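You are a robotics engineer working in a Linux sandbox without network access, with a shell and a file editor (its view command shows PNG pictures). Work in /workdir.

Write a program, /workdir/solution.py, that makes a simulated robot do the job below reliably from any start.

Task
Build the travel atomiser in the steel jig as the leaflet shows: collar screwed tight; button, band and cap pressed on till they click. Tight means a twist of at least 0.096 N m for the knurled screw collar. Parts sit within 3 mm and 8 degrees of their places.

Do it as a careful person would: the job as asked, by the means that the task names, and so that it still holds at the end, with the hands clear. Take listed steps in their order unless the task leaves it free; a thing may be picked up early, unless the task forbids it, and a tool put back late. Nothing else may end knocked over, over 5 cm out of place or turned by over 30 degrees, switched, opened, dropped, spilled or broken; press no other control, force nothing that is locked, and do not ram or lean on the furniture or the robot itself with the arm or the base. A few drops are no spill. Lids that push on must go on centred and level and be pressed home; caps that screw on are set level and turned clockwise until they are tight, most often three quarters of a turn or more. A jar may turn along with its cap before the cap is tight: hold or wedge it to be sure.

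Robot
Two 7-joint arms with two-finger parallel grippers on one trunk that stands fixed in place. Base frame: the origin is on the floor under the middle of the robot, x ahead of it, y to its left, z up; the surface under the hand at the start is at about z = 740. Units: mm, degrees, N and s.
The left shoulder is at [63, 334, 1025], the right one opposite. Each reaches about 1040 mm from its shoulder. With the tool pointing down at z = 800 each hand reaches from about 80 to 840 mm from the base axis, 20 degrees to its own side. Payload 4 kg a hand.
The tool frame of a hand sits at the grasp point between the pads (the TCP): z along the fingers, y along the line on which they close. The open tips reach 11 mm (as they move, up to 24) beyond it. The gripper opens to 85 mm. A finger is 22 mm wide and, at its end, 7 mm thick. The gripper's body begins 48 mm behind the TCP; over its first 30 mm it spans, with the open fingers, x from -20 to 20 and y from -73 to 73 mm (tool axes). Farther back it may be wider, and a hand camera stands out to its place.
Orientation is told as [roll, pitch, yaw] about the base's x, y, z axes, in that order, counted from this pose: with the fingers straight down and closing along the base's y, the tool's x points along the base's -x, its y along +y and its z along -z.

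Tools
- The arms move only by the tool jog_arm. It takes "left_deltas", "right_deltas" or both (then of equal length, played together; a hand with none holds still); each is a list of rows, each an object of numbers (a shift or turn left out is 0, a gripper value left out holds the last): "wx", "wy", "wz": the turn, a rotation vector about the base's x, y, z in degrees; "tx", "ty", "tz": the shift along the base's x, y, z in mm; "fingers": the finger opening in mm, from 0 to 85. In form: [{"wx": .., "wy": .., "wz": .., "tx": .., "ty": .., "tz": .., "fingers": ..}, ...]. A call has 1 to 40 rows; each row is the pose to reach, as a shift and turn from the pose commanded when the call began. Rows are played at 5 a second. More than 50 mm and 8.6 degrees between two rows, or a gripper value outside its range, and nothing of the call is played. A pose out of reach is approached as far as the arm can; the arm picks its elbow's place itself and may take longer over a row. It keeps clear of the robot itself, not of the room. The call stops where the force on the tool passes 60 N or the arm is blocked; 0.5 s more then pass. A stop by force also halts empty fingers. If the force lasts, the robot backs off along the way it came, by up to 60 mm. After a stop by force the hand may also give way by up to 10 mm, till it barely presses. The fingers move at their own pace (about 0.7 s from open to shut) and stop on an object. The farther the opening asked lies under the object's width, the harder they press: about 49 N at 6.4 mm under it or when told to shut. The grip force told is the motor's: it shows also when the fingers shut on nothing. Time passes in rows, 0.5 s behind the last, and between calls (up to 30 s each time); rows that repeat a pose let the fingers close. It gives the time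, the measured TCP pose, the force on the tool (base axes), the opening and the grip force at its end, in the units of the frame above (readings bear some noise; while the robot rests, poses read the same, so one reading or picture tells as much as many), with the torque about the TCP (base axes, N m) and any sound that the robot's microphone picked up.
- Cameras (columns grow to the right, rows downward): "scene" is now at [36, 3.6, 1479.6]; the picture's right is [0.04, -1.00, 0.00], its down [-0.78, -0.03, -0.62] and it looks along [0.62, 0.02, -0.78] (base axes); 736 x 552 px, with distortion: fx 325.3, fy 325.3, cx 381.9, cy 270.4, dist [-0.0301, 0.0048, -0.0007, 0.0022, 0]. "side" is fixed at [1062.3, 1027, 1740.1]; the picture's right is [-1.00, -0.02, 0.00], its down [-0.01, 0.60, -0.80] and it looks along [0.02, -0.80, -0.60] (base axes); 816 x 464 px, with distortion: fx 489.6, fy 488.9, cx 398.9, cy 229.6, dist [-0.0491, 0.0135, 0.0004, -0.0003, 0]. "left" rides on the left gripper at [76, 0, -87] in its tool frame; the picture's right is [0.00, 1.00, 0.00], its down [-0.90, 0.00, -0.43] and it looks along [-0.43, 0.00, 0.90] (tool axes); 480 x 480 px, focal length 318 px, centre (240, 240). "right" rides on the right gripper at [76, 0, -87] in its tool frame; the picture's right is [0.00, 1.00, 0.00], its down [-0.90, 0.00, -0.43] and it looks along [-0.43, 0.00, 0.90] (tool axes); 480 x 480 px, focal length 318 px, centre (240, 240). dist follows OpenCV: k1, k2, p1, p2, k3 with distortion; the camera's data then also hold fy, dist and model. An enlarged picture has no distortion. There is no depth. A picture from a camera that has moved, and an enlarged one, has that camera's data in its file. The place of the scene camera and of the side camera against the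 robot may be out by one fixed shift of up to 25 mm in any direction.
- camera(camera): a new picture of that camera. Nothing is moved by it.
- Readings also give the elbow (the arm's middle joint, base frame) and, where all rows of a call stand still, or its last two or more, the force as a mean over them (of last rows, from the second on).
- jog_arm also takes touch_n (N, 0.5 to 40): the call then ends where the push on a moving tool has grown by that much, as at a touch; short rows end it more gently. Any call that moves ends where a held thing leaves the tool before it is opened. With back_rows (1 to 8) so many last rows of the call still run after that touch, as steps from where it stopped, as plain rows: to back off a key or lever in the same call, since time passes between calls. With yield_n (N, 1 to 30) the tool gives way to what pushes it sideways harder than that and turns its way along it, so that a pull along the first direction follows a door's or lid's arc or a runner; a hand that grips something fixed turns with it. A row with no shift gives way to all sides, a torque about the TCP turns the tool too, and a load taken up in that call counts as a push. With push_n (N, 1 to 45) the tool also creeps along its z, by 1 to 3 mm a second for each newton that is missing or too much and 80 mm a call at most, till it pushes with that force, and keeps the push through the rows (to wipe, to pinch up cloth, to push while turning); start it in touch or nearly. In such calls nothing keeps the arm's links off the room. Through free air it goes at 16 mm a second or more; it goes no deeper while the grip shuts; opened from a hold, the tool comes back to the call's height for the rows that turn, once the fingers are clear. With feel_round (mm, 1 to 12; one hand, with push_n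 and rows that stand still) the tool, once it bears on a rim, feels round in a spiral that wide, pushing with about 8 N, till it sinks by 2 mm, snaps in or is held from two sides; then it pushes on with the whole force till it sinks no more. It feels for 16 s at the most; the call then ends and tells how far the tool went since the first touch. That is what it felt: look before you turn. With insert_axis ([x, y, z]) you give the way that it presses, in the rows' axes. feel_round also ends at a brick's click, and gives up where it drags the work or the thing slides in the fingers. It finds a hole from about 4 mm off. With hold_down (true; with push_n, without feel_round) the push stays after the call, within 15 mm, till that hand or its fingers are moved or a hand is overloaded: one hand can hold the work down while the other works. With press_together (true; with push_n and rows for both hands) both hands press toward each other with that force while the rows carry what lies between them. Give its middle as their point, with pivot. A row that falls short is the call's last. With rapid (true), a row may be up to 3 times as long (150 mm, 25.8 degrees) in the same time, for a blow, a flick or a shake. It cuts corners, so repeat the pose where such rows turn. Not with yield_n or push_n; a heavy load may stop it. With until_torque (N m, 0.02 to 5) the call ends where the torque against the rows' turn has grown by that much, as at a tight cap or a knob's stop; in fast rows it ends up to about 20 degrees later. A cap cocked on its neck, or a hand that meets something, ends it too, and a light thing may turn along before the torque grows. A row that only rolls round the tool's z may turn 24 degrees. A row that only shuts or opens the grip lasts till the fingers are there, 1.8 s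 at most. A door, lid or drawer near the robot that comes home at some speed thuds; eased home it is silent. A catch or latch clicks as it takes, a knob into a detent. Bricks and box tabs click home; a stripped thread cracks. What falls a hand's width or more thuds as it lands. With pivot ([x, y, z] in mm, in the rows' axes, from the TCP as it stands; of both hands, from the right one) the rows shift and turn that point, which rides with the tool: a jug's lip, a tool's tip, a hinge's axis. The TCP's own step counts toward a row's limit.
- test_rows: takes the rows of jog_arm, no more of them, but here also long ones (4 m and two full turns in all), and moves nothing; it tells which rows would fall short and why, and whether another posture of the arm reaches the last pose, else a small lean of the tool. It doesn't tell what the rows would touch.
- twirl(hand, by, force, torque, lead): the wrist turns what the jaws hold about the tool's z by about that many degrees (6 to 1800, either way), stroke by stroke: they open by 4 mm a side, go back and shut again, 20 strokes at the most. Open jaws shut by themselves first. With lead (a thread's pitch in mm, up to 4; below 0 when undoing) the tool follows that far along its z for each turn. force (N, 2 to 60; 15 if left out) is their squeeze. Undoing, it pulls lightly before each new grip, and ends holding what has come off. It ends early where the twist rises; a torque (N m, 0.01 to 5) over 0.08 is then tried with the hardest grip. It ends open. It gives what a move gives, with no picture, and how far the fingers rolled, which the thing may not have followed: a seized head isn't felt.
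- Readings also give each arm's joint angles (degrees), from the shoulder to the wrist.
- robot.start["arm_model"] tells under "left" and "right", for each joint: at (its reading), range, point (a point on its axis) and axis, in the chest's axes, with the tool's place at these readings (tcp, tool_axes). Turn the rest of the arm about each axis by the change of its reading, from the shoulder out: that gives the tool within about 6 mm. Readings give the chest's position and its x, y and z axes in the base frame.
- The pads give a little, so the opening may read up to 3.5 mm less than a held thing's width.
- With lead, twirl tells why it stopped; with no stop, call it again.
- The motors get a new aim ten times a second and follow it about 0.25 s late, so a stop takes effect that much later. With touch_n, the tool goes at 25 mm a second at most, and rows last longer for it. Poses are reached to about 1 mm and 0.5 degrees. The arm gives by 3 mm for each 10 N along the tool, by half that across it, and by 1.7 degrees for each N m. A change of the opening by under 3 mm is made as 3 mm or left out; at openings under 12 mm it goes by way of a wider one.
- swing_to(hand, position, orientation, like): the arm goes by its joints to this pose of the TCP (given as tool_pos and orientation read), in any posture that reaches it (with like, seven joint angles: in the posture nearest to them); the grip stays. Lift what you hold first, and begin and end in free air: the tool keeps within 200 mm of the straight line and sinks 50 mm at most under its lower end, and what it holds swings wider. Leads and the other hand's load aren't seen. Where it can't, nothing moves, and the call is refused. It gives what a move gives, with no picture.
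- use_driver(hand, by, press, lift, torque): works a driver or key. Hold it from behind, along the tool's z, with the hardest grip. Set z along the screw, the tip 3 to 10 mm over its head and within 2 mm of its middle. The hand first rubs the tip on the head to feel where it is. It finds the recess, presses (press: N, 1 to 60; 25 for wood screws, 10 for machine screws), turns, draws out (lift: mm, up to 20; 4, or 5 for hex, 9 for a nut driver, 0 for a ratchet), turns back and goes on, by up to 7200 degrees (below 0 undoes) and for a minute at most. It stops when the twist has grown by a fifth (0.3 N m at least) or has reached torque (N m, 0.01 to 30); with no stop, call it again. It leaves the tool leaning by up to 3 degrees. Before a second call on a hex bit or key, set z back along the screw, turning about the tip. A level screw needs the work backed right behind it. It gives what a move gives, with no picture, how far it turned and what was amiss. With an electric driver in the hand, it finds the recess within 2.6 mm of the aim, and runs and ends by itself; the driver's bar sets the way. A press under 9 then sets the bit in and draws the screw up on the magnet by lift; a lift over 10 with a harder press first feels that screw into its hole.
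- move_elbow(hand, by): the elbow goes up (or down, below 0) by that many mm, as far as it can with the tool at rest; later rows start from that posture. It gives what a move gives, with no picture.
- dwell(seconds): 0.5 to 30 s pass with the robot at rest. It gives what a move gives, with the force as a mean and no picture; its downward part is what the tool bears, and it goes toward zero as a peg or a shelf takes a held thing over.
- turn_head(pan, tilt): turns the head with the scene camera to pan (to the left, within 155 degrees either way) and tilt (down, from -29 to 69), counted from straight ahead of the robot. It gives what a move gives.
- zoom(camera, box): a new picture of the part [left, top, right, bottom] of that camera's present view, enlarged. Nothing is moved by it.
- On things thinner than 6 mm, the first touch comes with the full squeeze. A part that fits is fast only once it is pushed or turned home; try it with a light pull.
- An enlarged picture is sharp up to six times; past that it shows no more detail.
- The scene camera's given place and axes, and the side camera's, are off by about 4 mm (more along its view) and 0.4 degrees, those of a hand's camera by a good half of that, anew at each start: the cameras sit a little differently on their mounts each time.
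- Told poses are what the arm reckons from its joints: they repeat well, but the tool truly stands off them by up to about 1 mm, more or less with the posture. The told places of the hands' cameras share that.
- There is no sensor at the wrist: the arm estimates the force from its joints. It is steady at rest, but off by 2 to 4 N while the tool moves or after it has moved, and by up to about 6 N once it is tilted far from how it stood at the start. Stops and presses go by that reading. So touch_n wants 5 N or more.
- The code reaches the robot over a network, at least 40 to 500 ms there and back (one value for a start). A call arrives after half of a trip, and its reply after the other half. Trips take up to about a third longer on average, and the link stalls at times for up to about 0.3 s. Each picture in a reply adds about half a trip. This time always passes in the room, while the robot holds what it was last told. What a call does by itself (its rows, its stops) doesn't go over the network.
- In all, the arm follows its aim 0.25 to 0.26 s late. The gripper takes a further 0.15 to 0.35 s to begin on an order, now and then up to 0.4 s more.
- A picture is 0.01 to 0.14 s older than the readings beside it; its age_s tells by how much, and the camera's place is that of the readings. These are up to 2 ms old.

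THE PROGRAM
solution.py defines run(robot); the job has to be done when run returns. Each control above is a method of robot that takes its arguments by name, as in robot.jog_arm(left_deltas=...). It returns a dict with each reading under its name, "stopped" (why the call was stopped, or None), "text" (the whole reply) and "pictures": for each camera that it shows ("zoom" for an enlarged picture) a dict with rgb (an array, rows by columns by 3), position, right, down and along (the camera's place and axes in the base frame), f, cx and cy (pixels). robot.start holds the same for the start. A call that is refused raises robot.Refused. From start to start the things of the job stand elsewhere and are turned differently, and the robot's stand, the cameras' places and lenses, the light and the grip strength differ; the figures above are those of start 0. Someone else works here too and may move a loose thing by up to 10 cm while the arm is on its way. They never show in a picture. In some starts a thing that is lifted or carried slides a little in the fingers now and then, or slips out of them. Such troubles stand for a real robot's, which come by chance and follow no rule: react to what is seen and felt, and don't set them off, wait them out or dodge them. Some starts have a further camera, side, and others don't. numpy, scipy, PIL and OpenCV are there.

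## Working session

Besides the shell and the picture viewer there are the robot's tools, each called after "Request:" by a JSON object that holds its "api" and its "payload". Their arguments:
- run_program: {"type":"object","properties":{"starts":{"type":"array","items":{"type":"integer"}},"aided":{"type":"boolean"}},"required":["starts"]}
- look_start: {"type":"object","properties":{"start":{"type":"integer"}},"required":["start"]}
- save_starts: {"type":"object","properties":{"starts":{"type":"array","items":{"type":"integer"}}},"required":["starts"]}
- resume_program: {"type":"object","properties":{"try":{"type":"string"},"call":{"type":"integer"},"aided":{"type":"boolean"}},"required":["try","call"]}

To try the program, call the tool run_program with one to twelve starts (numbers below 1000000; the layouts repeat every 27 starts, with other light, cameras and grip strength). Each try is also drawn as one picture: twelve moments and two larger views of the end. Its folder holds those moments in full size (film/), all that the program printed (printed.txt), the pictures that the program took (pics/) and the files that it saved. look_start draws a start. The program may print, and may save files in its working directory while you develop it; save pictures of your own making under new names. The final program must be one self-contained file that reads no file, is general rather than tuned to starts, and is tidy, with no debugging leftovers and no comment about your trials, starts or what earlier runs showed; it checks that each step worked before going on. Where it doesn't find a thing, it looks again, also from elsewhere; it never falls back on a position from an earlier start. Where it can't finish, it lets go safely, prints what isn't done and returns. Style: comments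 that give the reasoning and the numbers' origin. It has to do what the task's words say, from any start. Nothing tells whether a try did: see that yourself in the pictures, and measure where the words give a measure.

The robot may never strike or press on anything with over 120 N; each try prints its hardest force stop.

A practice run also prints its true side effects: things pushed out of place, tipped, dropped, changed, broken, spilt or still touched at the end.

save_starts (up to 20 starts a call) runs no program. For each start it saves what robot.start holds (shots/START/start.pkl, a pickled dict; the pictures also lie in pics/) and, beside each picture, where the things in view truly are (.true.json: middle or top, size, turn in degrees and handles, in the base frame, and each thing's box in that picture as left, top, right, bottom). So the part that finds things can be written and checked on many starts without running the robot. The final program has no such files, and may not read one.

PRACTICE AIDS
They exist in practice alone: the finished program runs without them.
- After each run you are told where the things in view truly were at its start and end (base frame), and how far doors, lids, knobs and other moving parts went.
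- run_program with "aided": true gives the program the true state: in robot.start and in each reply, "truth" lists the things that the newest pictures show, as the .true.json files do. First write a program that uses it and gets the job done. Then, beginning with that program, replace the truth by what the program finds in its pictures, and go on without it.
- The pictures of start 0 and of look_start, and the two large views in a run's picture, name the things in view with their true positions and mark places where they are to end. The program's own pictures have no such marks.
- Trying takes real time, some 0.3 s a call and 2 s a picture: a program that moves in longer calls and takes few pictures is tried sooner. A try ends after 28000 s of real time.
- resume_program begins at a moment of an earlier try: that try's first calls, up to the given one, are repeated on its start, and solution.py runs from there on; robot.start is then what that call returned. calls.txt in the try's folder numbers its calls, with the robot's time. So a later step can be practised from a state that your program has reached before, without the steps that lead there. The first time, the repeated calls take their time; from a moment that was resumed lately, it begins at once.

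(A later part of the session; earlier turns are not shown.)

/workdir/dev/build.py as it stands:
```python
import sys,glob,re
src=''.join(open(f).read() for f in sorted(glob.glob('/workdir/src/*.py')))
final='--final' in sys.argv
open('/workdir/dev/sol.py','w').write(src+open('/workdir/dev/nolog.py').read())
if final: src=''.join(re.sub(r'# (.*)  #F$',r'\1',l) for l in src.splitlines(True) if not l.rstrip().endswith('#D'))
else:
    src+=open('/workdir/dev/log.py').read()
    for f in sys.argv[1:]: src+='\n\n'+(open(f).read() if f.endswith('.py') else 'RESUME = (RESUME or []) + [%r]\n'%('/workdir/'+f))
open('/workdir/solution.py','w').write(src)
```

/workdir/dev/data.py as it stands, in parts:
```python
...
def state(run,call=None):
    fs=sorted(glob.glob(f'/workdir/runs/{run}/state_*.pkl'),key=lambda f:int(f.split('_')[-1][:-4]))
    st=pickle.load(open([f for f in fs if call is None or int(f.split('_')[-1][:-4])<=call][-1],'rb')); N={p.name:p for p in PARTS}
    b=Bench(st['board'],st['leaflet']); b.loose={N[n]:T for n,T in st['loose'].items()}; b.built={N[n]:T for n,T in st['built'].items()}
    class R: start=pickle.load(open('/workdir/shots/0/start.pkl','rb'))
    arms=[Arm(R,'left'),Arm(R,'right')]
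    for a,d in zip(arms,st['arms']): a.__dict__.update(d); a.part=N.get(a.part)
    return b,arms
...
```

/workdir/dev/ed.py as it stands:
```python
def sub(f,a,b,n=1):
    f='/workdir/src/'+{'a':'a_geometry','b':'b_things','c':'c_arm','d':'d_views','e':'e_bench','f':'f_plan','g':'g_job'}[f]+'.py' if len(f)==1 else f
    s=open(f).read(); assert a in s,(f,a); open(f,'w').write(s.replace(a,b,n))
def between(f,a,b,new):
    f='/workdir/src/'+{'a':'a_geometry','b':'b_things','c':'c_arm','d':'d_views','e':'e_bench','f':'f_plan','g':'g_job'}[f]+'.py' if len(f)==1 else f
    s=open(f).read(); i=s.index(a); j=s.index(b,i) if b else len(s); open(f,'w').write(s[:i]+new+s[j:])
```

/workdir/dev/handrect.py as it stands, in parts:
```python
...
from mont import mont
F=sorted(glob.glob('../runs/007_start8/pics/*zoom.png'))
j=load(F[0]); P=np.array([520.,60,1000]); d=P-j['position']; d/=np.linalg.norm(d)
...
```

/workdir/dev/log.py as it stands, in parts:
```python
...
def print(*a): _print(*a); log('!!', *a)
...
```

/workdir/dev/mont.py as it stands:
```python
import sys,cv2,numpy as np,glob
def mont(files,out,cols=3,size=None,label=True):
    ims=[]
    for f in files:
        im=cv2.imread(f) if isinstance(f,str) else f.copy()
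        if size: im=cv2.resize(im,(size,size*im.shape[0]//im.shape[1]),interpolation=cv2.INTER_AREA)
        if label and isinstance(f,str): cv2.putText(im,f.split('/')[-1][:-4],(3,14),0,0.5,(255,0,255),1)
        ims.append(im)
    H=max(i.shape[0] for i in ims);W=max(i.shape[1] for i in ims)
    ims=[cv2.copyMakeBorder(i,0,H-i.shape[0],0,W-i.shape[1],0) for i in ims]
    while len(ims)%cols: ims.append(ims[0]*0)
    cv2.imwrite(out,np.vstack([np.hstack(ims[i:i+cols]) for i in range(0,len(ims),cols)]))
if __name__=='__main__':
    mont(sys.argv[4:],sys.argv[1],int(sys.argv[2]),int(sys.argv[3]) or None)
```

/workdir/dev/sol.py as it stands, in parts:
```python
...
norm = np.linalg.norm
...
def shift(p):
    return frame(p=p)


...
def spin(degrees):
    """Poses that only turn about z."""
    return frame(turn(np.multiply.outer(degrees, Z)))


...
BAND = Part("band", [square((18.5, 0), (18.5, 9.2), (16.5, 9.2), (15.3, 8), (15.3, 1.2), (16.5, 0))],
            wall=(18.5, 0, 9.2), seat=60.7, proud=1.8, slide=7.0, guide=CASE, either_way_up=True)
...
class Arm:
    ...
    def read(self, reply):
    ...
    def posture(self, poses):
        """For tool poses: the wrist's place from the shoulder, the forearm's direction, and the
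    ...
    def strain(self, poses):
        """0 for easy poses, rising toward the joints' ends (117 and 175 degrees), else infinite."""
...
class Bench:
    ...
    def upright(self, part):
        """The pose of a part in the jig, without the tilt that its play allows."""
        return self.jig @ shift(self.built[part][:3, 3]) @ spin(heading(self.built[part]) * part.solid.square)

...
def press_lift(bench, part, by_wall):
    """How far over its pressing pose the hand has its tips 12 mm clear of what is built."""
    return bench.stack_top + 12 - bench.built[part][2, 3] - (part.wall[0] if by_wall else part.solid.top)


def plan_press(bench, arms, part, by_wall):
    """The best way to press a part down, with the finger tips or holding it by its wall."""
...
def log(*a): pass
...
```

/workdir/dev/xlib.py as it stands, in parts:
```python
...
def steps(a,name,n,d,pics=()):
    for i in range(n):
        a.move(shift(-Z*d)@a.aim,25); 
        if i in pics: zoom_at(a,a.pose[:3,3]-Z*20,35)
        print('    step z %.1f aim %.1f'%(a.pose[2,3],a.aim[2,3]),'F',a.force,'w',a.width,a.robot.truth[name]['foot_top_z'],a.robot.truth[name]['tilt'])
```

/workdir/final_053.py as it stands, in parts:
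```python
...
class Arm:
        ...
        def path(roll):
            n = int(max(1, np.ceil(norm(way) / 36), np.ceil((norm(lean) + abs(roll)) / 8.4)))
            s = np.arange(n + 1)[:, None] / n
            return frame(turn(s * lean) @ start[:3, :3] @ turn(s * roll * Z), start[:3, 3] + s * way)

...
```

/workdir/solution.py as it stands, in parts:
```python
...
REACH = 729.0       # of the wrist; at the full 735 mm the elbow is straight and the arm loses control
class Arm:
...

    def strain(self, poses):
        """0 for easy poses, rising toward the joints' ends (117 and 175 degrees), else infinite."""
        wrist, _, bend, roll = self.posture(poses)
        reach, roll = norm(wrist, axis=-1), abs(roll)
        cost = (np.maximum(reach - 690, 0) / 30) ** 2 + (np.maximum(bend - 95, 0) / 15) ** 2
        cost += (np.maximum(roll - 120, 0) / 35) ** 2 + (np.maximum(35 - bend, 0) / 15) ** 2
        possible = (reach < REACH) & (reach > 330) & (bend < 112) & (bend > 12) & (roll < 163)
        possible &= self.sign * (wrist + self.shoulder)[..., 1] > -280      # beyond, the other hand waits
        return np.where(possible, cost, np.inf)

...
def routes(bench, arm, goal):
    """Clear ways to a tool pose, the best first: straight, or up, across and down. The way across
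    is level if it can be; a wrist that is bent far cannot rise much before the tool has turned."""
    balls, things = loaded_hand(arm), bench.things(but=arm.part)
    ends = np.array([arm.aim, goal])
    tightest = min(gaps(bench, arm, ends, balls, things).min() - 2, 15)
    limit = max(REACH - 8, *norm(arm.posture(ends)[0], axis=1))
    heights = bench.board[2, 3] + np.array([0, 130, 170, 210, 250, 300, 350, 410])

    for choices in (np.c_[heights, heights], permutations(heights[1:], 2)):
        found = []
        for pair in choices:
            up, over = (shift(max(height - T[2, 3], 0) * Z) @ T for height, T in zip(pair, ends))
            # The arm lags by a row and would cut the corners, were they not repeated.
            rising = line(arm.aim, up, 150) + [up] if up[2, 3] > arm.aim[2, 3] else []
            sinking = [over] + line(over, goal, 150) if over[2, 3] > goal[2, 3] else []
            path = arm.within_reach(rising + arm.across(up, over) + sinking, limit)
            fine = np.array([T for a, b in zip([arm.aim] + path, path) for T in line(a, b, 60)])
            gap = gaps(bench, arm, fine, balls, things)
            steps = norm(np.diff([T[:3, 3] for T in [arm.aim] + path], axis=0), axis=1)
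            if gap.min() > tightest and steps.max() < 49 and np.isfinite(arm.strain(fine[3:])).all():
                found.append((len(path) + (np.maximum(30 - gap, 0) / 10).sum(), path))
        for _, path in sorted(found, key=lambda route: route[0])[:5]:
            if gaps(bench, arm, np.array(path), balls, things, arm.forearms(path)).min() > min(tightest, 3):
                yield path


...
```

```bash
cd /workdir && python - <<'E'
import sys,glob; sys.path.insert(0,'dev')
from mont import *
ims=[]
for d in sorted(glob.glob('runs/054_start*')):
    f=sorted(glob.glob(d+'/pics/*zoom.png'),key=lambda f:int(f.split('/')[-1].split('_')[0]))[-1]
    im=cv2.resize(cv2.imread(f),(260,260),interpolation=cv2.INTER_AREA); cv2.putText(im,d[-3:],(3,16),0,0.6,(255,0,255),2); ims.append(im)
mont(ims,'tmp/m.png',5)
E
for d in runs/054_*; do echo -n "${d: -3}:$(grep -c twirl $d/calls.txt) "; done; echo
sed -n 395,560p runs/054_start316/calls.txt | awk '{printf "%s:%s ", $1, substr($4,1,4)}'; echo; grep -n swing runs/053_start282/calls.txt | tr '\n' ' '; grep -c "no route" runs/04[457]_*/log.txt | grep -v ":0"; grep -h "finds no way" runs/04[457]_*/log.txt
```

```text
310:2 313:2 316:2 317:2 319:2 320:3 323:2 332:2 335:2 341:2 
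395:jog_ 396:jog_ 397:jog_ 398:jog_ 399:jog_ 400:jog_ 401:jog_ 402:jog_ 403:test 404:jog_ 405:jog_ 406:jog_ 407:zoom 408:test 409:jog_ 410:jog_ 411:zoom 412:test 413:jog_ 414:jog_ 415:zoom 416:test 417:jog_ 418:jog_ 419:zoom 420:test 421:jog_ 422:jog_ 423:jog_ 424:zoom 425:jog_ 426:jog_ 427:jog_ 428:test 429:jog_ 430:jog_ 431:jog_ 432:zoom 433:zoom 434:jog_ 435:jog_ 436:jog_ 437:zoom 438:jog_ 439:jog_ 440:zoom 441:jog_ 442:jog_ 443:jog_ 444:jog_ 445:jog_ 446:test 447:jog_ 448:jog_ 449:jog_ 450:zoom 451:test 452:jog_ 453:jog_ 454:jog_ 455:zoom 456:test 457:jog_ 458:jog_ 459:jog_ 460:zoom 461:test 462:jog_ 463:jog_ 464:jog_ 465:zoom 466:test 467:jog_ 468:jog_ 469:zoom 470:jog_ 471:jog_ 472:jog_ 473:test 474:jog_ 475:jog_ 476:zoom 477:zoom 478:jog_ 479:jog_ 480:jog_ 481:jog_ 482:jog_ 483:test 484:jog_ 485:jog_ 486:zoom 487:test 488:jog_ 489:jog_ 490:jog_ 491:zoom 492:jog_ 493:swin 494:test 495:jog_ 496:jog_ 497:jog_ 498:zoom 499:test 500:jog_ 501:jog_ 502:zoom 503:jog_ 504:swin 505:test 506:jog_ 507:jog_ 508:jog_ 509:zoom 510:test 511:jog_ 512:jog_ 513:jog_ 514:zoom 515:jog_ 516:swin 517:test 518:jog_ 519:jog_ 520:jog_ 521:zoom 522:test 523:jog_ 524:jog_ 525:jog_ 526:zoom 527:test 528:jog_ 529:jog_ 530:jog_ 531:zoom 532:jog_ 533:jog_ 534:jog_ 535:test 536:jog_ 537:jog_ 538:jog_ 539:zoom 540:zoom 541:jog_ 542:jog_ 543:jog_ 544:jog_ 545:jog_ 546:test 547:jog_ 548:jog_ 549:jog_ 550:zoom 551:test 552:jog_ 553:jog_ 554:zoom 555:test 556:jog_ 557:jog_ 558:zoom 559:jog_ 560:jog_ 
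2:2 10.7 s swing_to 7:7 22.5 s swing_to 528:528 953.1 s swing_to 530:530 965.0 s swing_to runs/045_start66/log.txt:1
!! At the cap: the right arm finds no way to where it is needed.
```

View /workdir/tmp/m.png

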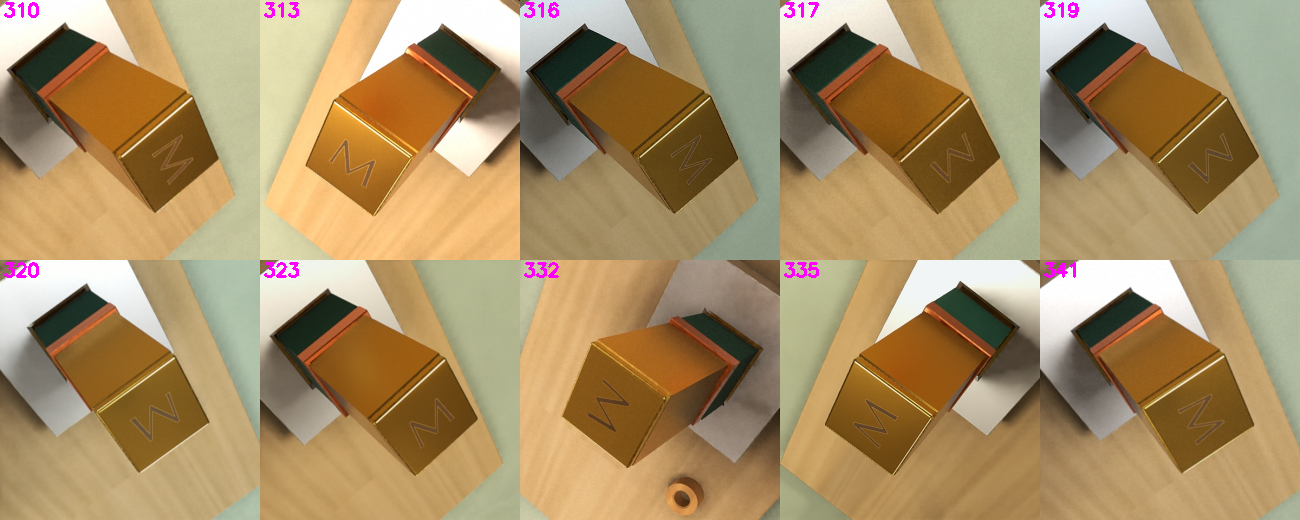

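```bash
cd /workdir && export OMP_NUM_THREADS=1 OPENBLAS_NUM_THREADS=1; grep -B6 -A2 "no route" runs/045_start66/log.txt | tr -s ' ' | cut -c1-200; sed -n 1,16p tmp/t21.py | cut -c1-220; grep -n "^def " dev/data.py
```

```text
 elbow would hit
 elbow would hit
 elbow would hit
 elbow would hit
 elbow would hit
 no level route
 no route right [37.8 37.7 21. 96.4 11.5 41.3 28.6] (np.float64(53.96400285123861), np.float64(1.1492178351124018)) (np.float64(96.92771468992582), np.float64(141.42440889443444))
 no level route
 no level route
import sys; sys.path.insert(0,'/workdir/tmp')
from stress import *
import collections
TILTS[SEAL]=[57,57,57,0,180,90]
def cornered(b,part,tilt,rng,where):
    for _ in range(300):
        yaw=rng.uniform(0,360); a=rng.uniform(0,360); d=spin(a)[:3,0]
        if where=='edge': c=place(b.board,np.array([rng.uniform(-90,90),rng.uniform(-200,200),0])); far=np.arange(330,0,-1.)
        elif where=='jig': c=b.jig[:3,3]; far=np.arange(100,0,-1.)
        elif where=='stack': c=b.jig[:3,3]; far=np.arange(40,0,-1.)
        elif where=='leaflet': c=place(b.leaflet,np.array([-50,rng.uniform(-190,190),0])); d=b.leaflet[:3,0]; far=np.arange(110,0,-1.)
        z={'edge':740,'jig':752,'stack':775.2,'leaflet':740}[where]
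        T=spin(yaw)@frame(turn(tilt*Y)); mid=place(T,part.solid.middle); T=shift([-mid[0],-mid[1],z-place(T,part.solid.hull)[:,2].min()])@T
        Ts=shift((c+far[:,None]*d)*[1,1,0])@T
        h=place(shift(0.3*Z)@Ts,part.sketch.hull)
        gap=b.clearance(h,b.things(but=part)).min(1)
8:def View(pic,arm,with_hand=False):
11:def kept(run,pat):
18:def state(run,call=None):
28:def starts(): return sorted({int(f.split('start')[1].split('/')[0]) for f in glob.glob('/workdir/runs/*/survey.pkl') if '022_' not in f})
29:def load(s):
36:def overlay(v,items,sc=2,box=None):
46:def pads_of(arms,D):
48:def bench_of(s):
52:def err(part,T,t):
```

```bash
cd /workdir && export OMP_NUM_THREADS=1 OPENBLAS_NUM_THREADS=1; sed -n 18,27p dev/data.py | cut -c1-260; grep -n "== band\|== cap" runs/045_start66/log.txt | cut -c1-60; grep -B14 "no route" runs/045_start66/log.txt | grep -v "would hit" | tr -s ' ' | cut -c1-150
cat > tmp/t30.py <<'E'
import sys; sys.path.insert(0,'/workdir/dev')
from data import *
import re
calls=[int(c) for c in re.findall(r'== band \d+ call (\d+)',open('/workdir/runs/045_start66/log.txt').read())]
job=state('045_start66',calls[1]); print(type(job))
E
python tmp/t30.py
```

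```text
def state(run,call=None):
    fs=sorted(glob.glob(f'/workdir/runs/{run}/state_*.pkl'),key=lambda f:int(f.split('_')[-1][:-4]))
    st=pickle.load(open([f for f in fs if call is None or int(f.split('_')[-1][:-4])<=call][-1],'rb')); N={p.name:p for p in PARTS}
    b=Bench(st['board'],st['leaflet']); b.loose={N[n]:T for n,T in st['loose'].items()}; b.built={N[n]:T for n,T in st['built'].items()}
    class R: start=pickle.load(open('/workdir/shots/0/start.pkl','rb'))
    arms=[Arm(R,'left'),Arm(R,'right')]
    for a,d in zip(arms,st['arms']): a.__dict__.update(d); a.part=N.get(a.part)
    return b,arms
class FakeArm:
    def __init__(s,side): s.side=side; s.mount=np.eye(4); s.camera=HAND_CAMERA; s.width=85.2; s.sign=1 if side=='left' else -1
185:== band 0 call 469 t 845 real 1523 cpu 151
197:== band 0 call 503 t 901 real 1586 cpu 155
219:== band 0 call 530 t 936 real 1634 cpu 156
221:== cap 0 call 540 t 951 real 1647 cpu 158
240:== cap 1 call 550 t 976 real 1670 cpu 161
256:== cap 1 call 609 t 1077 real 1774 cpu 172
276:== cap 1 call 634 t 1108 real 1809 cpu 173
 examine 0.92 of [92. 64.] moved [ 0. -0.4 -0. ] tilt 89.5 ERR [-0.4 -0. -0.7] tilt 90
 plan jig cap 1.0 right w 34 pitch 30 [-11.3 0. 53.6]
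 no level route
 no level route
 no route right [37.8 37.7 21. 96.4 11.5 41.3 28.6] (np.float64(53.96400285123861), np.float64(1.1492178351124018)) (np.float64(96.92771468992582), np
<class 'tuple'>
```

```bash
cd /workdir && export OMP_NUM_THREADS=1 OPENBLAS_NUM_THREADS=1; cat > tmp/t30.py <<'E'
import sys; sys.path.insert(0,'/workdir/dev')
from data import *
rng=np.random.default_rng(0); N=int(sys.argv[1])
b,arms=state('045_start66',503); board=b.board.copy(); bad=0; n=0
for k in range(N):
    b.board=shift([*rng.normal(0,1.2,2),0])@shift([0,rng.choice([0,0,-50,150]) if len(sys.argv)>2 else 0,0])@board
    b.built[BAND]=shift([*rng.normal(0,0.7,2),BAND.seat+BAND.proud+rng.normal(0.5,0.7)])@spin(rng.normal(0,1.2))
    p=plan_press(b,arms,BAND,False); goal=shift(press_lift(b,BAND,False)*Z)@b.upright(BAND)@p.grasp
    w,_,bend,roll=p.arm.posture(goal); ok=np.isfinite(p.arm.strain(goal)); n+=1; bad+=not ok
    if not ok or k<2: print(k,p.arm.side,'cost %.1f reach %.1f bend %.0f roll %.0f'%(p.cost,norm(w),bend,roll),ok)
print('goal beyond the limits',bad,'of',n)
E
python tmp/t30.py 40 | tail -15
```

```text
0 right cost 3.5 reach 728.4 bend 92 roll -22 True
1 right cost 4.3 reach 701.2 bend 75 roll -20 True
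19 right cost 3.6 reach 729.5 bend 92 roll -23 False
goal beyond the limits 1 of 40
```

```bash
cd /workdir && export OMP_NUM_THREADS=1 OPENBLAS_NUM_THREADS=1; cat > tmp/t30.py <<'E'
import sys; sys.path.insert(0,'/workdir/dev')
from data import *
rng=np.random.default_rng(0); N=int(sys.argv[1])
b,arms=state('045_start66',503); board=b.board.copy(); bad=0; near=0
for k in range(N):
    b.board=shift([*rng.normal([0.8,0],0.6),0])@board
    b.built[BAND]=shift([*rng.normal(0,0.7,2),BAND.seat+BAND.proud+rng.normal(0.5,0.7)])@spin(rng.normal(0,1.2))
    p=plan_press(b,arms,BAND,False); goal=shift(press_lift(b,BAND,False)*Z)@b.upright(BAND)@p.grasp
    r=norm(p.arm.posture(goal)[0])
    if r<725: continue
    near+=1; ok=next(routes(b,p.arm,goal),None) is not None; bad+=not ok
    if not ok: print(k,'reach %.1f no route'%r)
print('near the limit',near,'without a route',bad,'of',N)
E
python tmp/t30.py 120 | tail -8
python - <<'E'
import sys; sys.path.insert(0,'dev')
from ed import *
sub('c','''    def strain(self, poses):
        """0 for easy poses, rising toward the joints' ends (117 and 175 degrees), else infinite."""
''','''    def strain(self, poses, leeway=0.0):
        """0 for easy poses, rising toward the joints' ends (117 and 175 degrees), else infinite.
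        The leeway, in mm and degrees, is how much nearer than usual they may come to the arm's limits."""
''')
sub('c','''        possible = (reach < REACH) & (reach > 330) & (bend < 112) & (bend > 12) & (roll < 163)
''','''        possible = (reach - leeway < REACH) & (reach > 330) & (bend - leeway < 112) & (bend > 12) & (roll - leeway < 163)
''')
sub('f','''            if gap.min() > tightest and steps.max() < 49 and np.isfinite(arm.strain(fine[3:])).all():
''','''            # A goal that was planned at the arm's limit may since have been measured a mm or two beyond it.
            if gap.min() > tightest and steps.max() < 49 and np.isfinite(arm.strain(fine[3:], leeway=2.0)).all():
''')
E
python dev/build.py --final; awk 'length>120{print FNR": "length": "$0}' solution.py; echo AFTER; python tmp/t30.py 120 | tail -8
```

```text
6 reach 729.3 no route
14 reach 729.0 no route
73 reach 729.5 no route
110 reach 729.7 no route
near the limit 57 without a route 4 of 120
507: 121:         possible = (reach - leeway < REACH) & (reach > 330) & (bend - leeway < 112) & (bend > 12) & (roll - leeway < 163)
AFTER
near the limit 57 without a route 0 of 120
```

```bash
cd /workdir && python - <<'E'
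import sys; sys.path.insert(0,'dev')
from ed import *
sub('c','''        possible = (reach - leeway < REACH) & (reach > 330) & (bend - leeway < 112) & (bend > 12) & (roll - leeway < 163)
''','''        possible = (reach < REACH + leeway) & (bend < 112 + leeway) & (roll < 163 + leeway)
        possible &= (reach > 330) & (bend > 12)
''')
E
python dev/build.py --final && python -m py_compile solution.py && awk 'length>120{print FNR": "length}' solution.py; diff final_053.py solution.py; python -c "print([s%27 for s in (417,419,424,444,451,411,420,412,423,425)])"
```

```text
500,501c500,502
<     def strain(self, poses):
<         """0 for easy poses, rising toward the joints' ends (117 and 175 degrees), else infinite."""
---
>     def strain(self, poses, leeway=0.0):
>         """0 for easy poses, rising toward the joints' ends (117 and 175 degrees), else infinite.
>         The leeway, in mm and degrees, is how much nearer than usual they may come to the arm's limits."""
506c507,508
<         possible = (reach < REACH) & (reach > 330) & (bend < 112) & (bend > 12) & (roll < 163)
---
>         possible = (reach < REACH + leeway) & (bend < 112 + leeway) & (roll < 163 + leeway)
>         possible &= (reach > 330) & (bend > 12)
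1655c1657,1658
<             if gap.min() > tightest and steps.max() < 49 and np.isfinite(arm.strain(fine[3:])).all():
---
>             # A goal that was planned at the arm's limit may since have been measured a mm or two beyond it.
>             if gap.min() > tightest and steps.max() < 49 and np.isfinite(arm.strain(fine[3:], leeway=2.0)).all():
[12, 14, 19, 12, 19, 6, 15, 7, 18, 20]
```

Request:
{"api": "run_program", "payload": {"starts": [417,419,424,444,451,411,420,412,423,425], "aided": false}}

```text
start 417: the program ran to its end; ended at 1698 s after 814 calls; force stops 0; side effects: none; picture: runs/055_start417/film.png
truly, at the start (base frame, mm): square atomiser case middle [704.0, -180.0, 783.0], turned 11.0 degrees; square refill vial middle [556.0, 138.0, 763.0], turned -174.0 degrees; neck seal middle [765.0, -160.0, 764.0], turned 90.0 degrees; atomiser pump middle [660.0, 110.0, 795.0], turned 90.0 degrees; leather case sleeve middle [634.0, -31.0, 768.0], turned -139.0 degrees; knurled screw collar middle [716.0, -256.0, 761.0], turned 126.0 degrees; spray button middle [659.0, 176.0, 747.0], turned -49.0 degrees; copper trim band middle [625.0, -294.0, 752.0], turned 130.0 degrees; tall atomiser cap middle [610.0, -219.0, 769.0], turned -19.0 degrees; atomiser leaflet middle [437.0, -34.0, 873.0], turned 92.0 degrees
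truly, at the end (base frame, mm): square atomiser case middle [736.0, -60.0, 791.0], turned 90.0 degrees; square refill vial middle [736.0, -60.0, 804.0], turned -89.0 degrees; atomiser pump middle [736.0, -59.0, 830.0], turned 79.0 degrees; leather case sleeve middle [736.0, -60.0, 796.0], turned 180.0 degrees; knurled screw collar middle [736.0, -60.0, 846.0], turned 179.0 degrees; spray button middle [736.0, -59.0, 871.0], turned 32.0 degrees; copper trim band middle [736.0, -60.0, 818.0], turned 179.0 degrees; tall atomiser cap middle [736.0, -60.0, 854.0], turned 3.0 degrees
At the neck seal: the neck seal slipped out of the fingers.
At the pump: the pump slipped out of the fingers.
At the collar: the collar slipped out of the fingers.
At the cap: the cap slipped out of the fingers.
The atomiser is built.

start 419: the program ran to its end; ended at 910 s after 522 calls; force stops 0; side effects: none; picture: runs/055_start419/film.png
truly, at the start (base frame, mm): square atomiser case middle [601.0, -245.0, 783.0], turned 10.0 degrees; square refill vial middle [565.0, -112.0, 780.0], turned -160.0 degrees; neck seal middle [765.0, -160.0, 764.0], turned 90.0 degrees; atomiser pump middle [660.0, 110.0, 795.0], turned 90.0 degrees; leather case sleeve middle [573.0, 24.0, 762.0], turned 68.0 degrees; knurled screw collar middle [717.0, -159.0, 761.0], turned -143.0 degrees; spray button middle [616.0, 172.0, 747.0], turned -24.0 degrees; copper trim band middle [710.0, -363.0, 744.0], turned 152.0 degrees; tall atomiser cap middle [611.0, -97.0, 769.0], turned -171.0 degrees; atomiser leaflet middle [440.0, -60.0, 873.0], turned 90.0 degrees; atomiser parts board middle [705.0, -60.0, 777.0], turned 90.0 degrees; steel atomiser jig middle [735.0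, -60.0, 764.0], turned 90.0 degrees
truly, at the end (base frame, mm): square atomiser case middle [736.0, -60.0, 791.0], turned -90.0 degrees; square refill vial middle [736.0, -60.0, 804.0], turned -180.0 degrees; atomiser pump middle [737.0, -60.0, 830.0], turned 35.0 degrees; leather case sleeve middle [737.0, -60.0, 796.0], turned -90.0 degrees; knurled screw collar middle [736.0, -60.0, 846.0], turned 141.0 degrees; spray button middle [737.0, -60.0, 871.0], turned -116.0 degrees; copper trim band middle [736.0, -60.0, 818.0], turned 89.0 degrees; tall atomiser cap middle [736.0, -60.0, 854.0], turned -91.0 degrees
The atomiser is built.

start 424: the program ran to its end; ended at 1013 s after 587 calls; force stops 0; side effects: none; picture: runs/055_start424/film.png
truly, at the start (base frame, mm): square atomiser case middle [620.0, -217.0, 783.0], turned 36.0 degrees; square refill vial middle [706.0, -235.0, 792.0], turned 139.0 degrees; neck seal middle [765.0, -160.0, 764.0], turned 90.0 degrees; atomiser pump middle [660.0, 110.0, 795.0], turned 90.0 degrees; leather case sleeve middle [568.0, -136.0, 756.0], turned -14.0 degrees; knurled screw collar middle [609.0, 182.0, 749.0], turned 57.0 degrees; spray button middle [760.0, 145.0, 759.0], turned 99.0 degrees; copper trim band middle [689.0, -322.0, 744.0], turned -31.0 degrees; tall atomiser cap middle [627.0, -25.0, 769.0], turned 38.0 degrees; atomiser leaflet middle [438.0, -52.0, 873.0], turned 91.0 degrees; atomiser parts board middle [705.0, -60.0, 777.0], turned 90.0 degrees; steel atomiser jig middle [735.0, -60.0, 764.0], turned 90.0 degrees
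truly, at the end (base frame, mm): square atomiser case middle [736.0, -59.0, 791.0], turned 90.0 degrees; square refill vial middle [736.0, -59.0, 804.0], turned 90.0 degrees; atomiser pump middle [737.0, -59.0, 830.0], turned 81.0 degrees; leather case sleeve middle [736.0, -58.0, 796.0], turned 180.0 degrees; knurled screw collar middle [736.0, -59.0, 846.0], turned -2.0 degrees; spray button middle [737.0, -59.0, 871.0], turned 138.0 degrees; copper trim band middle [736.0, -59.0, 818.0], turned -1.0 degrees; tall atomiser cap middle [736.0, -59.0, 854.0], turned -89.0 degrees
At the button: the button is no longer where it was.
The atomiser is built.

start 444: the program ran to its end; ended at 1142 s after 587 calls; force stops 0; side effects: none; picture: runs/055_start444/film.png
truly, at the start (base frame, mm): square atomiser case middle [704.0, -180.0, 783.0], turned 11.0 degrees; square refill vial middle [556.0, 138.0, 763.0], turned -174.0 degrees; neck seal middle [765.0, -160.0, 764.0], turned 90.0 degrees; atomiser pump middle [660.0, 110.0, 795.0], turned 90.0 degrees; leather case sleeve middle [634.0, -31.0, 768.0], turned -139.0 degrees; knurled screw collar middle [716.0, -256.0, 761.0], turned 126.0 degrees; spray button middle [659.0, 176.0, 747.0], turned -49.0 degrees; copper trim band middle [625.0, -294.0, 752.0], turned 130.0 degrees; tall atomiser cap middle [610.0, -219.0, 769.0], turned -19.0 degrees; atomiser leaflet middle [437.0, -34.0, 873.0], turned 92.0 degrees
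truly, at the end (base frame, mm): square atomiser case middle [736.0, -60.0, 791.0], turned 90.0 degrees; square refill vial middle [736.0, -60.0, 804.0], turned 0.0 degrees; atomiser pump middle [736.0, -60.0, 830.0], turned 43.0 degrees; leather case sleeve middle [737.0, -59.0, 796.0], turned -90.0 degrees; knurled screw collar middle [736.0, -60.0, 846.0], turned 35.0 degrees; spray button middle [736.0, -60.0, 871.0], turned -154.0 degrees; copper trim band middle [736.0, -60.0, 818.0], turned 179.0 degrees; tall atomiser cap middle [736.0, -60.0, 854.0], turned -180.0 degrees
The atomiser is built.

start 451: the program ran to its end; ended at 961 s after 551 calls; force stops 0; side effects: none; picture: runs/055_start451/film.png
truly, at the start (base frame, mm): square atomiser case middle [620.0, -217.0, 783.0], turned 36.0 degrees; square refill vial middle [706.0, -235.0, 792.0], turned 139.0 degrees; neck seal middle [765.0, -160.0, 764.0], turned 90.0 degrees; atomiser pump middle [660.0, 110.0, 795.0], turned 90.0 degrees; leather case sleeve middle [568.0, -136.0, 756.0], turned -14.0 degrees; knurled screw collar middle [609.0, 182.0, 749.0], turned 57.0 degrees; spray button middle [760.0, 145.0, 759.0], turned 99.0 degrees; copper trim band middle [689.0, -322.0, 744.0], turned -31.0 degrees; tall atomiser cap middle [627.0, -25.0, 769.0], turned 38.0 degrees; atomiser leaflet middle [438.0, -52.0, 873.0], turned 91.0 degrees; atomiser parts board middle [705.0, -60.0, 777.0], turned 90.0 degrees; steel atomiser jig middle [735.0, -60.0, 764.0], turned 90.0 degrees
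truly, at the end (base frame, mm): square atomiser case middle [736.0, -59.0, 791.0], turned 90.0 degrees; square refill vial middle [736.0, -60.0, 804.0], turned 90.0 degrees; atomiser pump middle [736.0, -60.0, 830.0], turned 73.0 degrees; leather case sleeve middle [737.0, -59.0, 796.0], turned 180.0 degrees; knurled screw collar middle [736.0, -60.0, 846.0], turned -2.0 degrees; spray button middle [736.0, -60.0, 871.0], turned 164.0 degrees; copper trim band middle [736.0, -59.0, 818.0], turned -1.0 degrees; tall atomiser cap middle [736.0, -59.0, 854.0], turned -91.0 degrees
The atomiser is built.

start 411: the program ran to its end; ended at 1054 s after 555 calls; force stops 0; side effects: none; picture: runs/055_start411/film.png
truly, at the start (base frame, mm): square atomiser case middle [631.0, -158.0, 783.0], turned 86.0 degrees; square refill vial middle [646.0, -233.0, 792.0], turned -114.0 degrees; neck seal middle [765.0, -210.0, 764.0], turned 90.0 degrees; atomiser pump middle [660.0, 60.0, 795.0], turned 90.0 degrees; leather case sleeve middle [647.0, -328.0, 768.0], turned -2.0 degrees; knurled screw collar middle [726.0, 127.0, 749.0], turned -93.0 degrees; spray button middle [771.0, 151.0, 747.0], turned -144.0 degrees; copper trim band middle [741.0, -335.0, 754.0], turned -176.0 degrees; tall atomiser cap middle [571.0, -246.0, 764.0], turned -180.0 degrees; atomiser leaflet middle [440.0, -110.0, 873.0], turned 90.0 degrees
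truly, at the end (base frame, mm): square atomiser case middle [736.0, -110.0, 791.0], turned 90.0 degrees; square refill vial middle [736.0, -110.0, 804.0], turned 180.0 degrees; atomiser pump middle [736.0, -110.0, 830.0], turned 105.0 degrees; leather case sleeve middle [736.0, -110.0, 796.0], turned -90.0 degrees; knurled screw collar middle [736.0, -110.0, 846.0], turned 0.0 degrees; spray button middle [736.0, -110.0, 871.0], turned -151.0 degrees; copper trim band middle [736.0, -110.0, 818.0], turned -91.0 degrees; tall atomiser cap middle [736.0, -110.0, 854.0], turned -88.0 degrees
The atomiser is built.

start 420: the program ran to its end; ended at 1157 s after 554 calls; force stops 0; side effects: none; picture: runs/055_start420/film.png
truly, at the start (base frame, mm): square atomiser case middle [633.0, -102.0, 783.0], turned -73.0 degrees; square refill vial middle [662.0, -9.0, 792.0], turned 47.0 degrees; neck seal middle [765.0, -10.0, 764.0], turned 90.0 degrees; atomiser pump middle [660.0, 260.0, 795.0], turned 90.0 degrees; leather case sleeve middle [615.0, 258.0, 768.0], turned 102.0 degrees; knurled screw collar middle [655.0, 355.0, 749.0], turned -98.0 degrees; spray button middle [634.0, 343.0, 747.0], turned -121.0 degrees; copper trim band middle [695.0, -148.0, 751.0], turned 18.0 degrees; tall atomiser cap middle [607.0, 45.0, 769.0], turned -178.0 degrees; atomiser leaflet middle [452.0, 47.0, 873.0], turned 88.0 degrees; atomiser parts board middle [705.0, 90.0, 777.0], turned 90.0 degrees; steel atomiser jig middle [735.0, 90.0, 764.0], turned 90.0 degrees
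truly, at the end (base frame, mm): square atomiser case middle [736.0, 90.0, 791.0], turned 0.0 degrees; square refill vial middle [736.0, 90.0, 804.0], turned 91.0 degrees; atomiser pump middle [737.0, 90.0, 830.0], turned -173.0 degrees; leather case sleeve middle [736.0, 91.0, 796.0], turned 180.0 degrees; knurled screw collar middle [736.0, 90.0, 846.0], turned 171.0 degrees; spray button middle [737.0, 90.0, 871.0], turned 13.0 degrees; copper trim band middle [736.0, 90.0, 818.0], turned 90.0 degrees; tall atomiser cap middle [736.0, 90.0, 854.0], turned -87.0 degrees
The atomiser is built.

start 412: the program ran to its end; ended at 1212 s after 668 calls; force stops 0; side effects: none; picture: runs/055_start412/film.png
truly, at the start (base frame, mm): square atomiser case middle [514.0, 57.0, 769.0], turned -91.0 degrees; square refill vial middle [501.0, 99.0, 775.0], turned -91.0 degrees; neck seal middle [715.0, -60.0, 764.0], turned 90.0 degrees; atomiser pump middle [610.0, 210.0, 795.0], turned 90.0 degrees; leather case sleeve middle [519.0, -28.0, 758.0], turned 102.0 degrees; knurled screw collar middle [603.0, 279.0, 749.0], turned 101.0 degrees; spray button middle [680.0, 110.0, 759.0], turned -28.0 degrees; copper trim band middle [571.0, -229.0, 744.0], turned -66.0 degrees; tall atomiser cap middle [657.0, -56.0, 769.0], turned -23.0 degrees; atomiser leaflet middle [398.0, 46.0, 873.0], turned 89.0 degrees; steel atomiser jig middle [685.0, 40.0, 764.0], turned 90.0 degrees; atomiser parts board middle [655.0, 40.0, 777.0], turned 90.0 degrees
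truly, at the end (base frame, mm): square atomiser case middle [686.0, 40.0, 791.0], turned 90.0 degrees; square refill vial middle [687.0, 40.0, 804.0], turned 0.0 degrees; atomiser pump middle [686.0, 40.0, 830.0], turned 156.0 degrees; leather case sleeve middle [687.0, 39.0, 796.0], turned 0.0 degrees; knurled screw collar middle [687.0, 40.0, 846.0], turned -44.0 degrees; spray button middle [686.0, 40.0, 871.0], turned 120.0 degrees; copper trim band middle [686.0, 40.0, 818.0], turned -1.0 degrees; tall atomiser cap middle [686.0, 40.0, 854.0], turned -90.0 degrees
At the button: the button is no longer where it was.
The atomiser is built.

start 423: the program ran to its end; ended at 1275 s after 709 calls; force stops 0; side effects: none; picture: runs/055_start423/film.png
truly, at the start (base frame, mm): square atomiser case middle [785.0, 208.0, 775.0], turned -149.0 degrees; square refill vial middle [661.0, -118.0, 792.0], turned 73.0 degrees; neck seal middle [585.0, 110.0, 764.0], turned -90.0 degrees; atomiser pump middle [690.0, -160.0, 795.0], turned -90.0 degrees; leather case sleeve middle [718.0, 95.0, 768.0], turned -19.0 degrees; knurled screw collar middle [627.0, -177.0, 761.0], turned -35.0 degrees; spray button middle [653.0, -220.0, 747.0], turned 161.0 degrees; copper trim band middle [628.0, 106.0, 756.0], turned -103.0 degrees; tall atomiser cap middle [768.0, -177.0, 765.0], turned 0.0 degrees; steel atomiser jig middle [615.0, 10.0, 764.0], turned -90.0 degrees; atomiser parts board middle [645.0, 10.0, 777.0], turned -90.0 degrees
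truly, at the end (base frame, mm): square atomiser case middle [616.0, 10.0, 791.0], turned -92.0 degrees; square refill vial middle [615.0, 10.0, 804.0], turned 88.0 degrees; neck seal middle [615.0, 11.0, 844.0], turned 56.0 degrees; atomiser pump middle [615.0, 10.0, 830.0], turned 179.0 degrees; leather case sleeve middle [616.0, 10.0, 796.0], turned -2.0 degrees; knurled screw collar middle [615.0, 10.0, 846.0], turned -7.0 degrees; spray button middle [615.0, 10.0, 871.0], turned -165.0 degrees; copper trim band middle [616.0, 10.0, 818.0], turned -92.0 degrees; tall atomiser cap middle [616.0, 10.0, 854.0], turned 89.0 degrees; purple t-shirt middle [495.0, 762.0, 766.0], its own corners (two of the hem, then the upper outer ends) [[440.0, 739.0, 746.0], [466.0, 786.0, 742.0], [504.0, 728.0, 741.0], [494.0, 908.0, 747.0]], the middle of its top edge [535.0, 800.0, 742.0], 20% lying open
At the case: the case slipped out of the fingers.
The atomiser is built.

start 425: the program ran to its end; ended at 1177 s after 542 calls; force stops 0; side effects: none; picture: runs/055_start425/film.png
truly, at the start (base frame, mm): square atomiser case middle [589.0, 63.0, 783.0], turned 32.0 degrees; square refill vial middle [644.0, 156.0, 792.0], turned -119.0 degrees; neck seal middle [715.0, -160.0, 764.0], turned 90.0 degrees; atomiser pump middle [610.0, 110.0, 795.0], turned 90.0 degrees; leather case sleeve middle [660.0, 55.0, 768.0], turned -125.0 degrees; knurled screw collar middle [715.0, 40.0, 761.0], turned 90.0 degrees; spray button middle [604.0, 178.0, 747.0], turned -10.0 degrees; copper trim band middle [689.0, -226.0, 756.0], turned -31.0 degrees; tall atomiser cap middle [589.0, -206.0, 769.0], turned 4.0 degrees; atomiser leaflet middle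 [399.0, -11.0, 873.0], turned 93.0 degrees; atomiser parts board middle [655.0, -60.0, 777.0], turned 90.0 degrees; steel atomiser jig middle [685.0, -60.0, 764.0], turned 90.0 degrees
truly, at the end (base frame, mm): square atomiser case middle [686.0, -60.0, 791.0], turned 0.0 degrees; square refill vial middle [686.0, -61.0, 804.0], turned 0.0 degrees; atomiser pump middle [686.0, -61.0, 830.0], turned 3.0 degrees; leather case sleeve middle [686.0, -60.0, 796.0], turned 0.0 degrees; knurled screw collar middle [686.0, -61.0, 846.0], turned 9.0 degrees; spray button middle [686.0, -61.0, 871.0], turned -59.0 degrees; copper trim band middle [686.0, -60.0, 818.0], turned -91.0 degrees; tall atomiser cap middle [686.0, -60.0, 854.0], turned 90.0 degrees
The atomiser is built.
```

```bash
cd /workdir && cmp solution.py runs/055_start417/solution.py && echo "same file" && cp solution.py final_055.py; grep -nE "^(import|from) " solution.py | tr '\n' ';'; echo; grep -nE "#D|#F|truth|pickle|[^_a-z.]open\(|[^.]log\(" solution.py; for d in runs/055_*; do echo -n "${d: -3}:$(grep -c twirl $d/calls.txt) "; done; echo; cat runs/055_*/printed.txt | sort | uniq -c; python - <<'E'
import sys,glob; sys.path.insert(0,'dev')
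from mont import *
ims=[]
for d in sorted(glob.glob('runs/055_start*')):
    f=sorted(glob.glob(d+'/pics/*zoom.png'),key=lambda f:int(f.split('/')[-1].split('_')[0]))[-1]
    im=cv2.resize(cv2.imread(f),(240,240),interpolation=cv2.INTER_AREA); cv2.putText(im,d[-3:],(3,16),0,0.6,(255,0,255),2); ims.append(im)
mont(ims,'tmp/m.png',5)
E
```

```text
same file
14:from collections import defaultdict, namedtuple;15:from copy import copy;16:from functools import cache, cached_property, partial;17:from itertools import permutations, product;18:from types import SimpleNamespace;20:import cv2;21:import numpy as np;22:from scipy import sparse;23:from scipy.spatial.transform import Rotation;
411:3 412:2 417:2 419:2 420:2 423:3 424:2 425:2 444:3 451:2 
      2 At the button: the button is no longer where it was.
      1 At the cap: the cap slipped out of the fingers.
      1 At the case: the case slipped out of the fingers.
      1 At the collar: the collar slipped out of the fingers.
      1 At the neck seal: the neck seal slipped out of the fingers.
      1 At the pump: the pump slipped out of the fingers.
     10 The atomiser is built.
```

View /workdir/tmp/m.png

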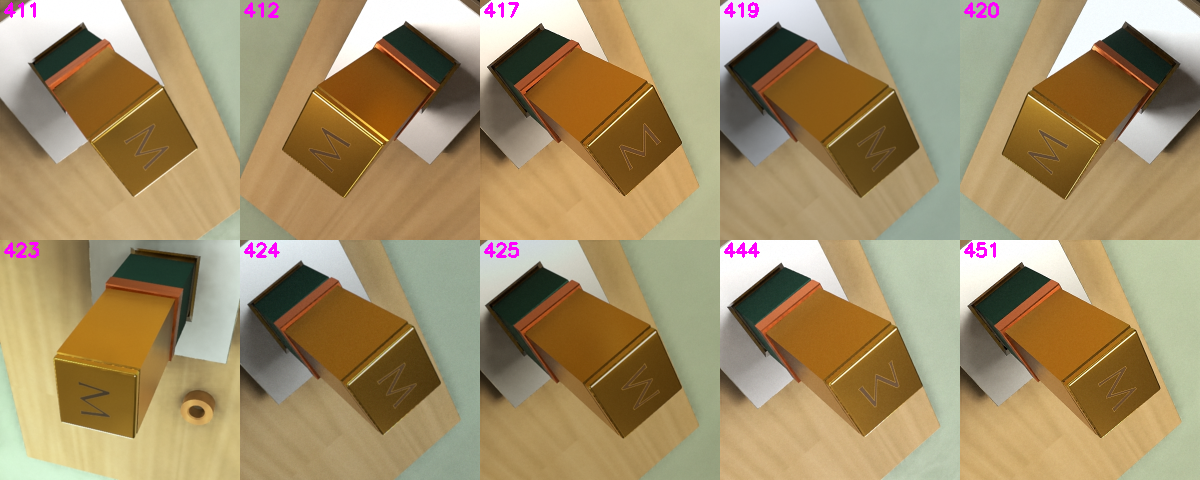

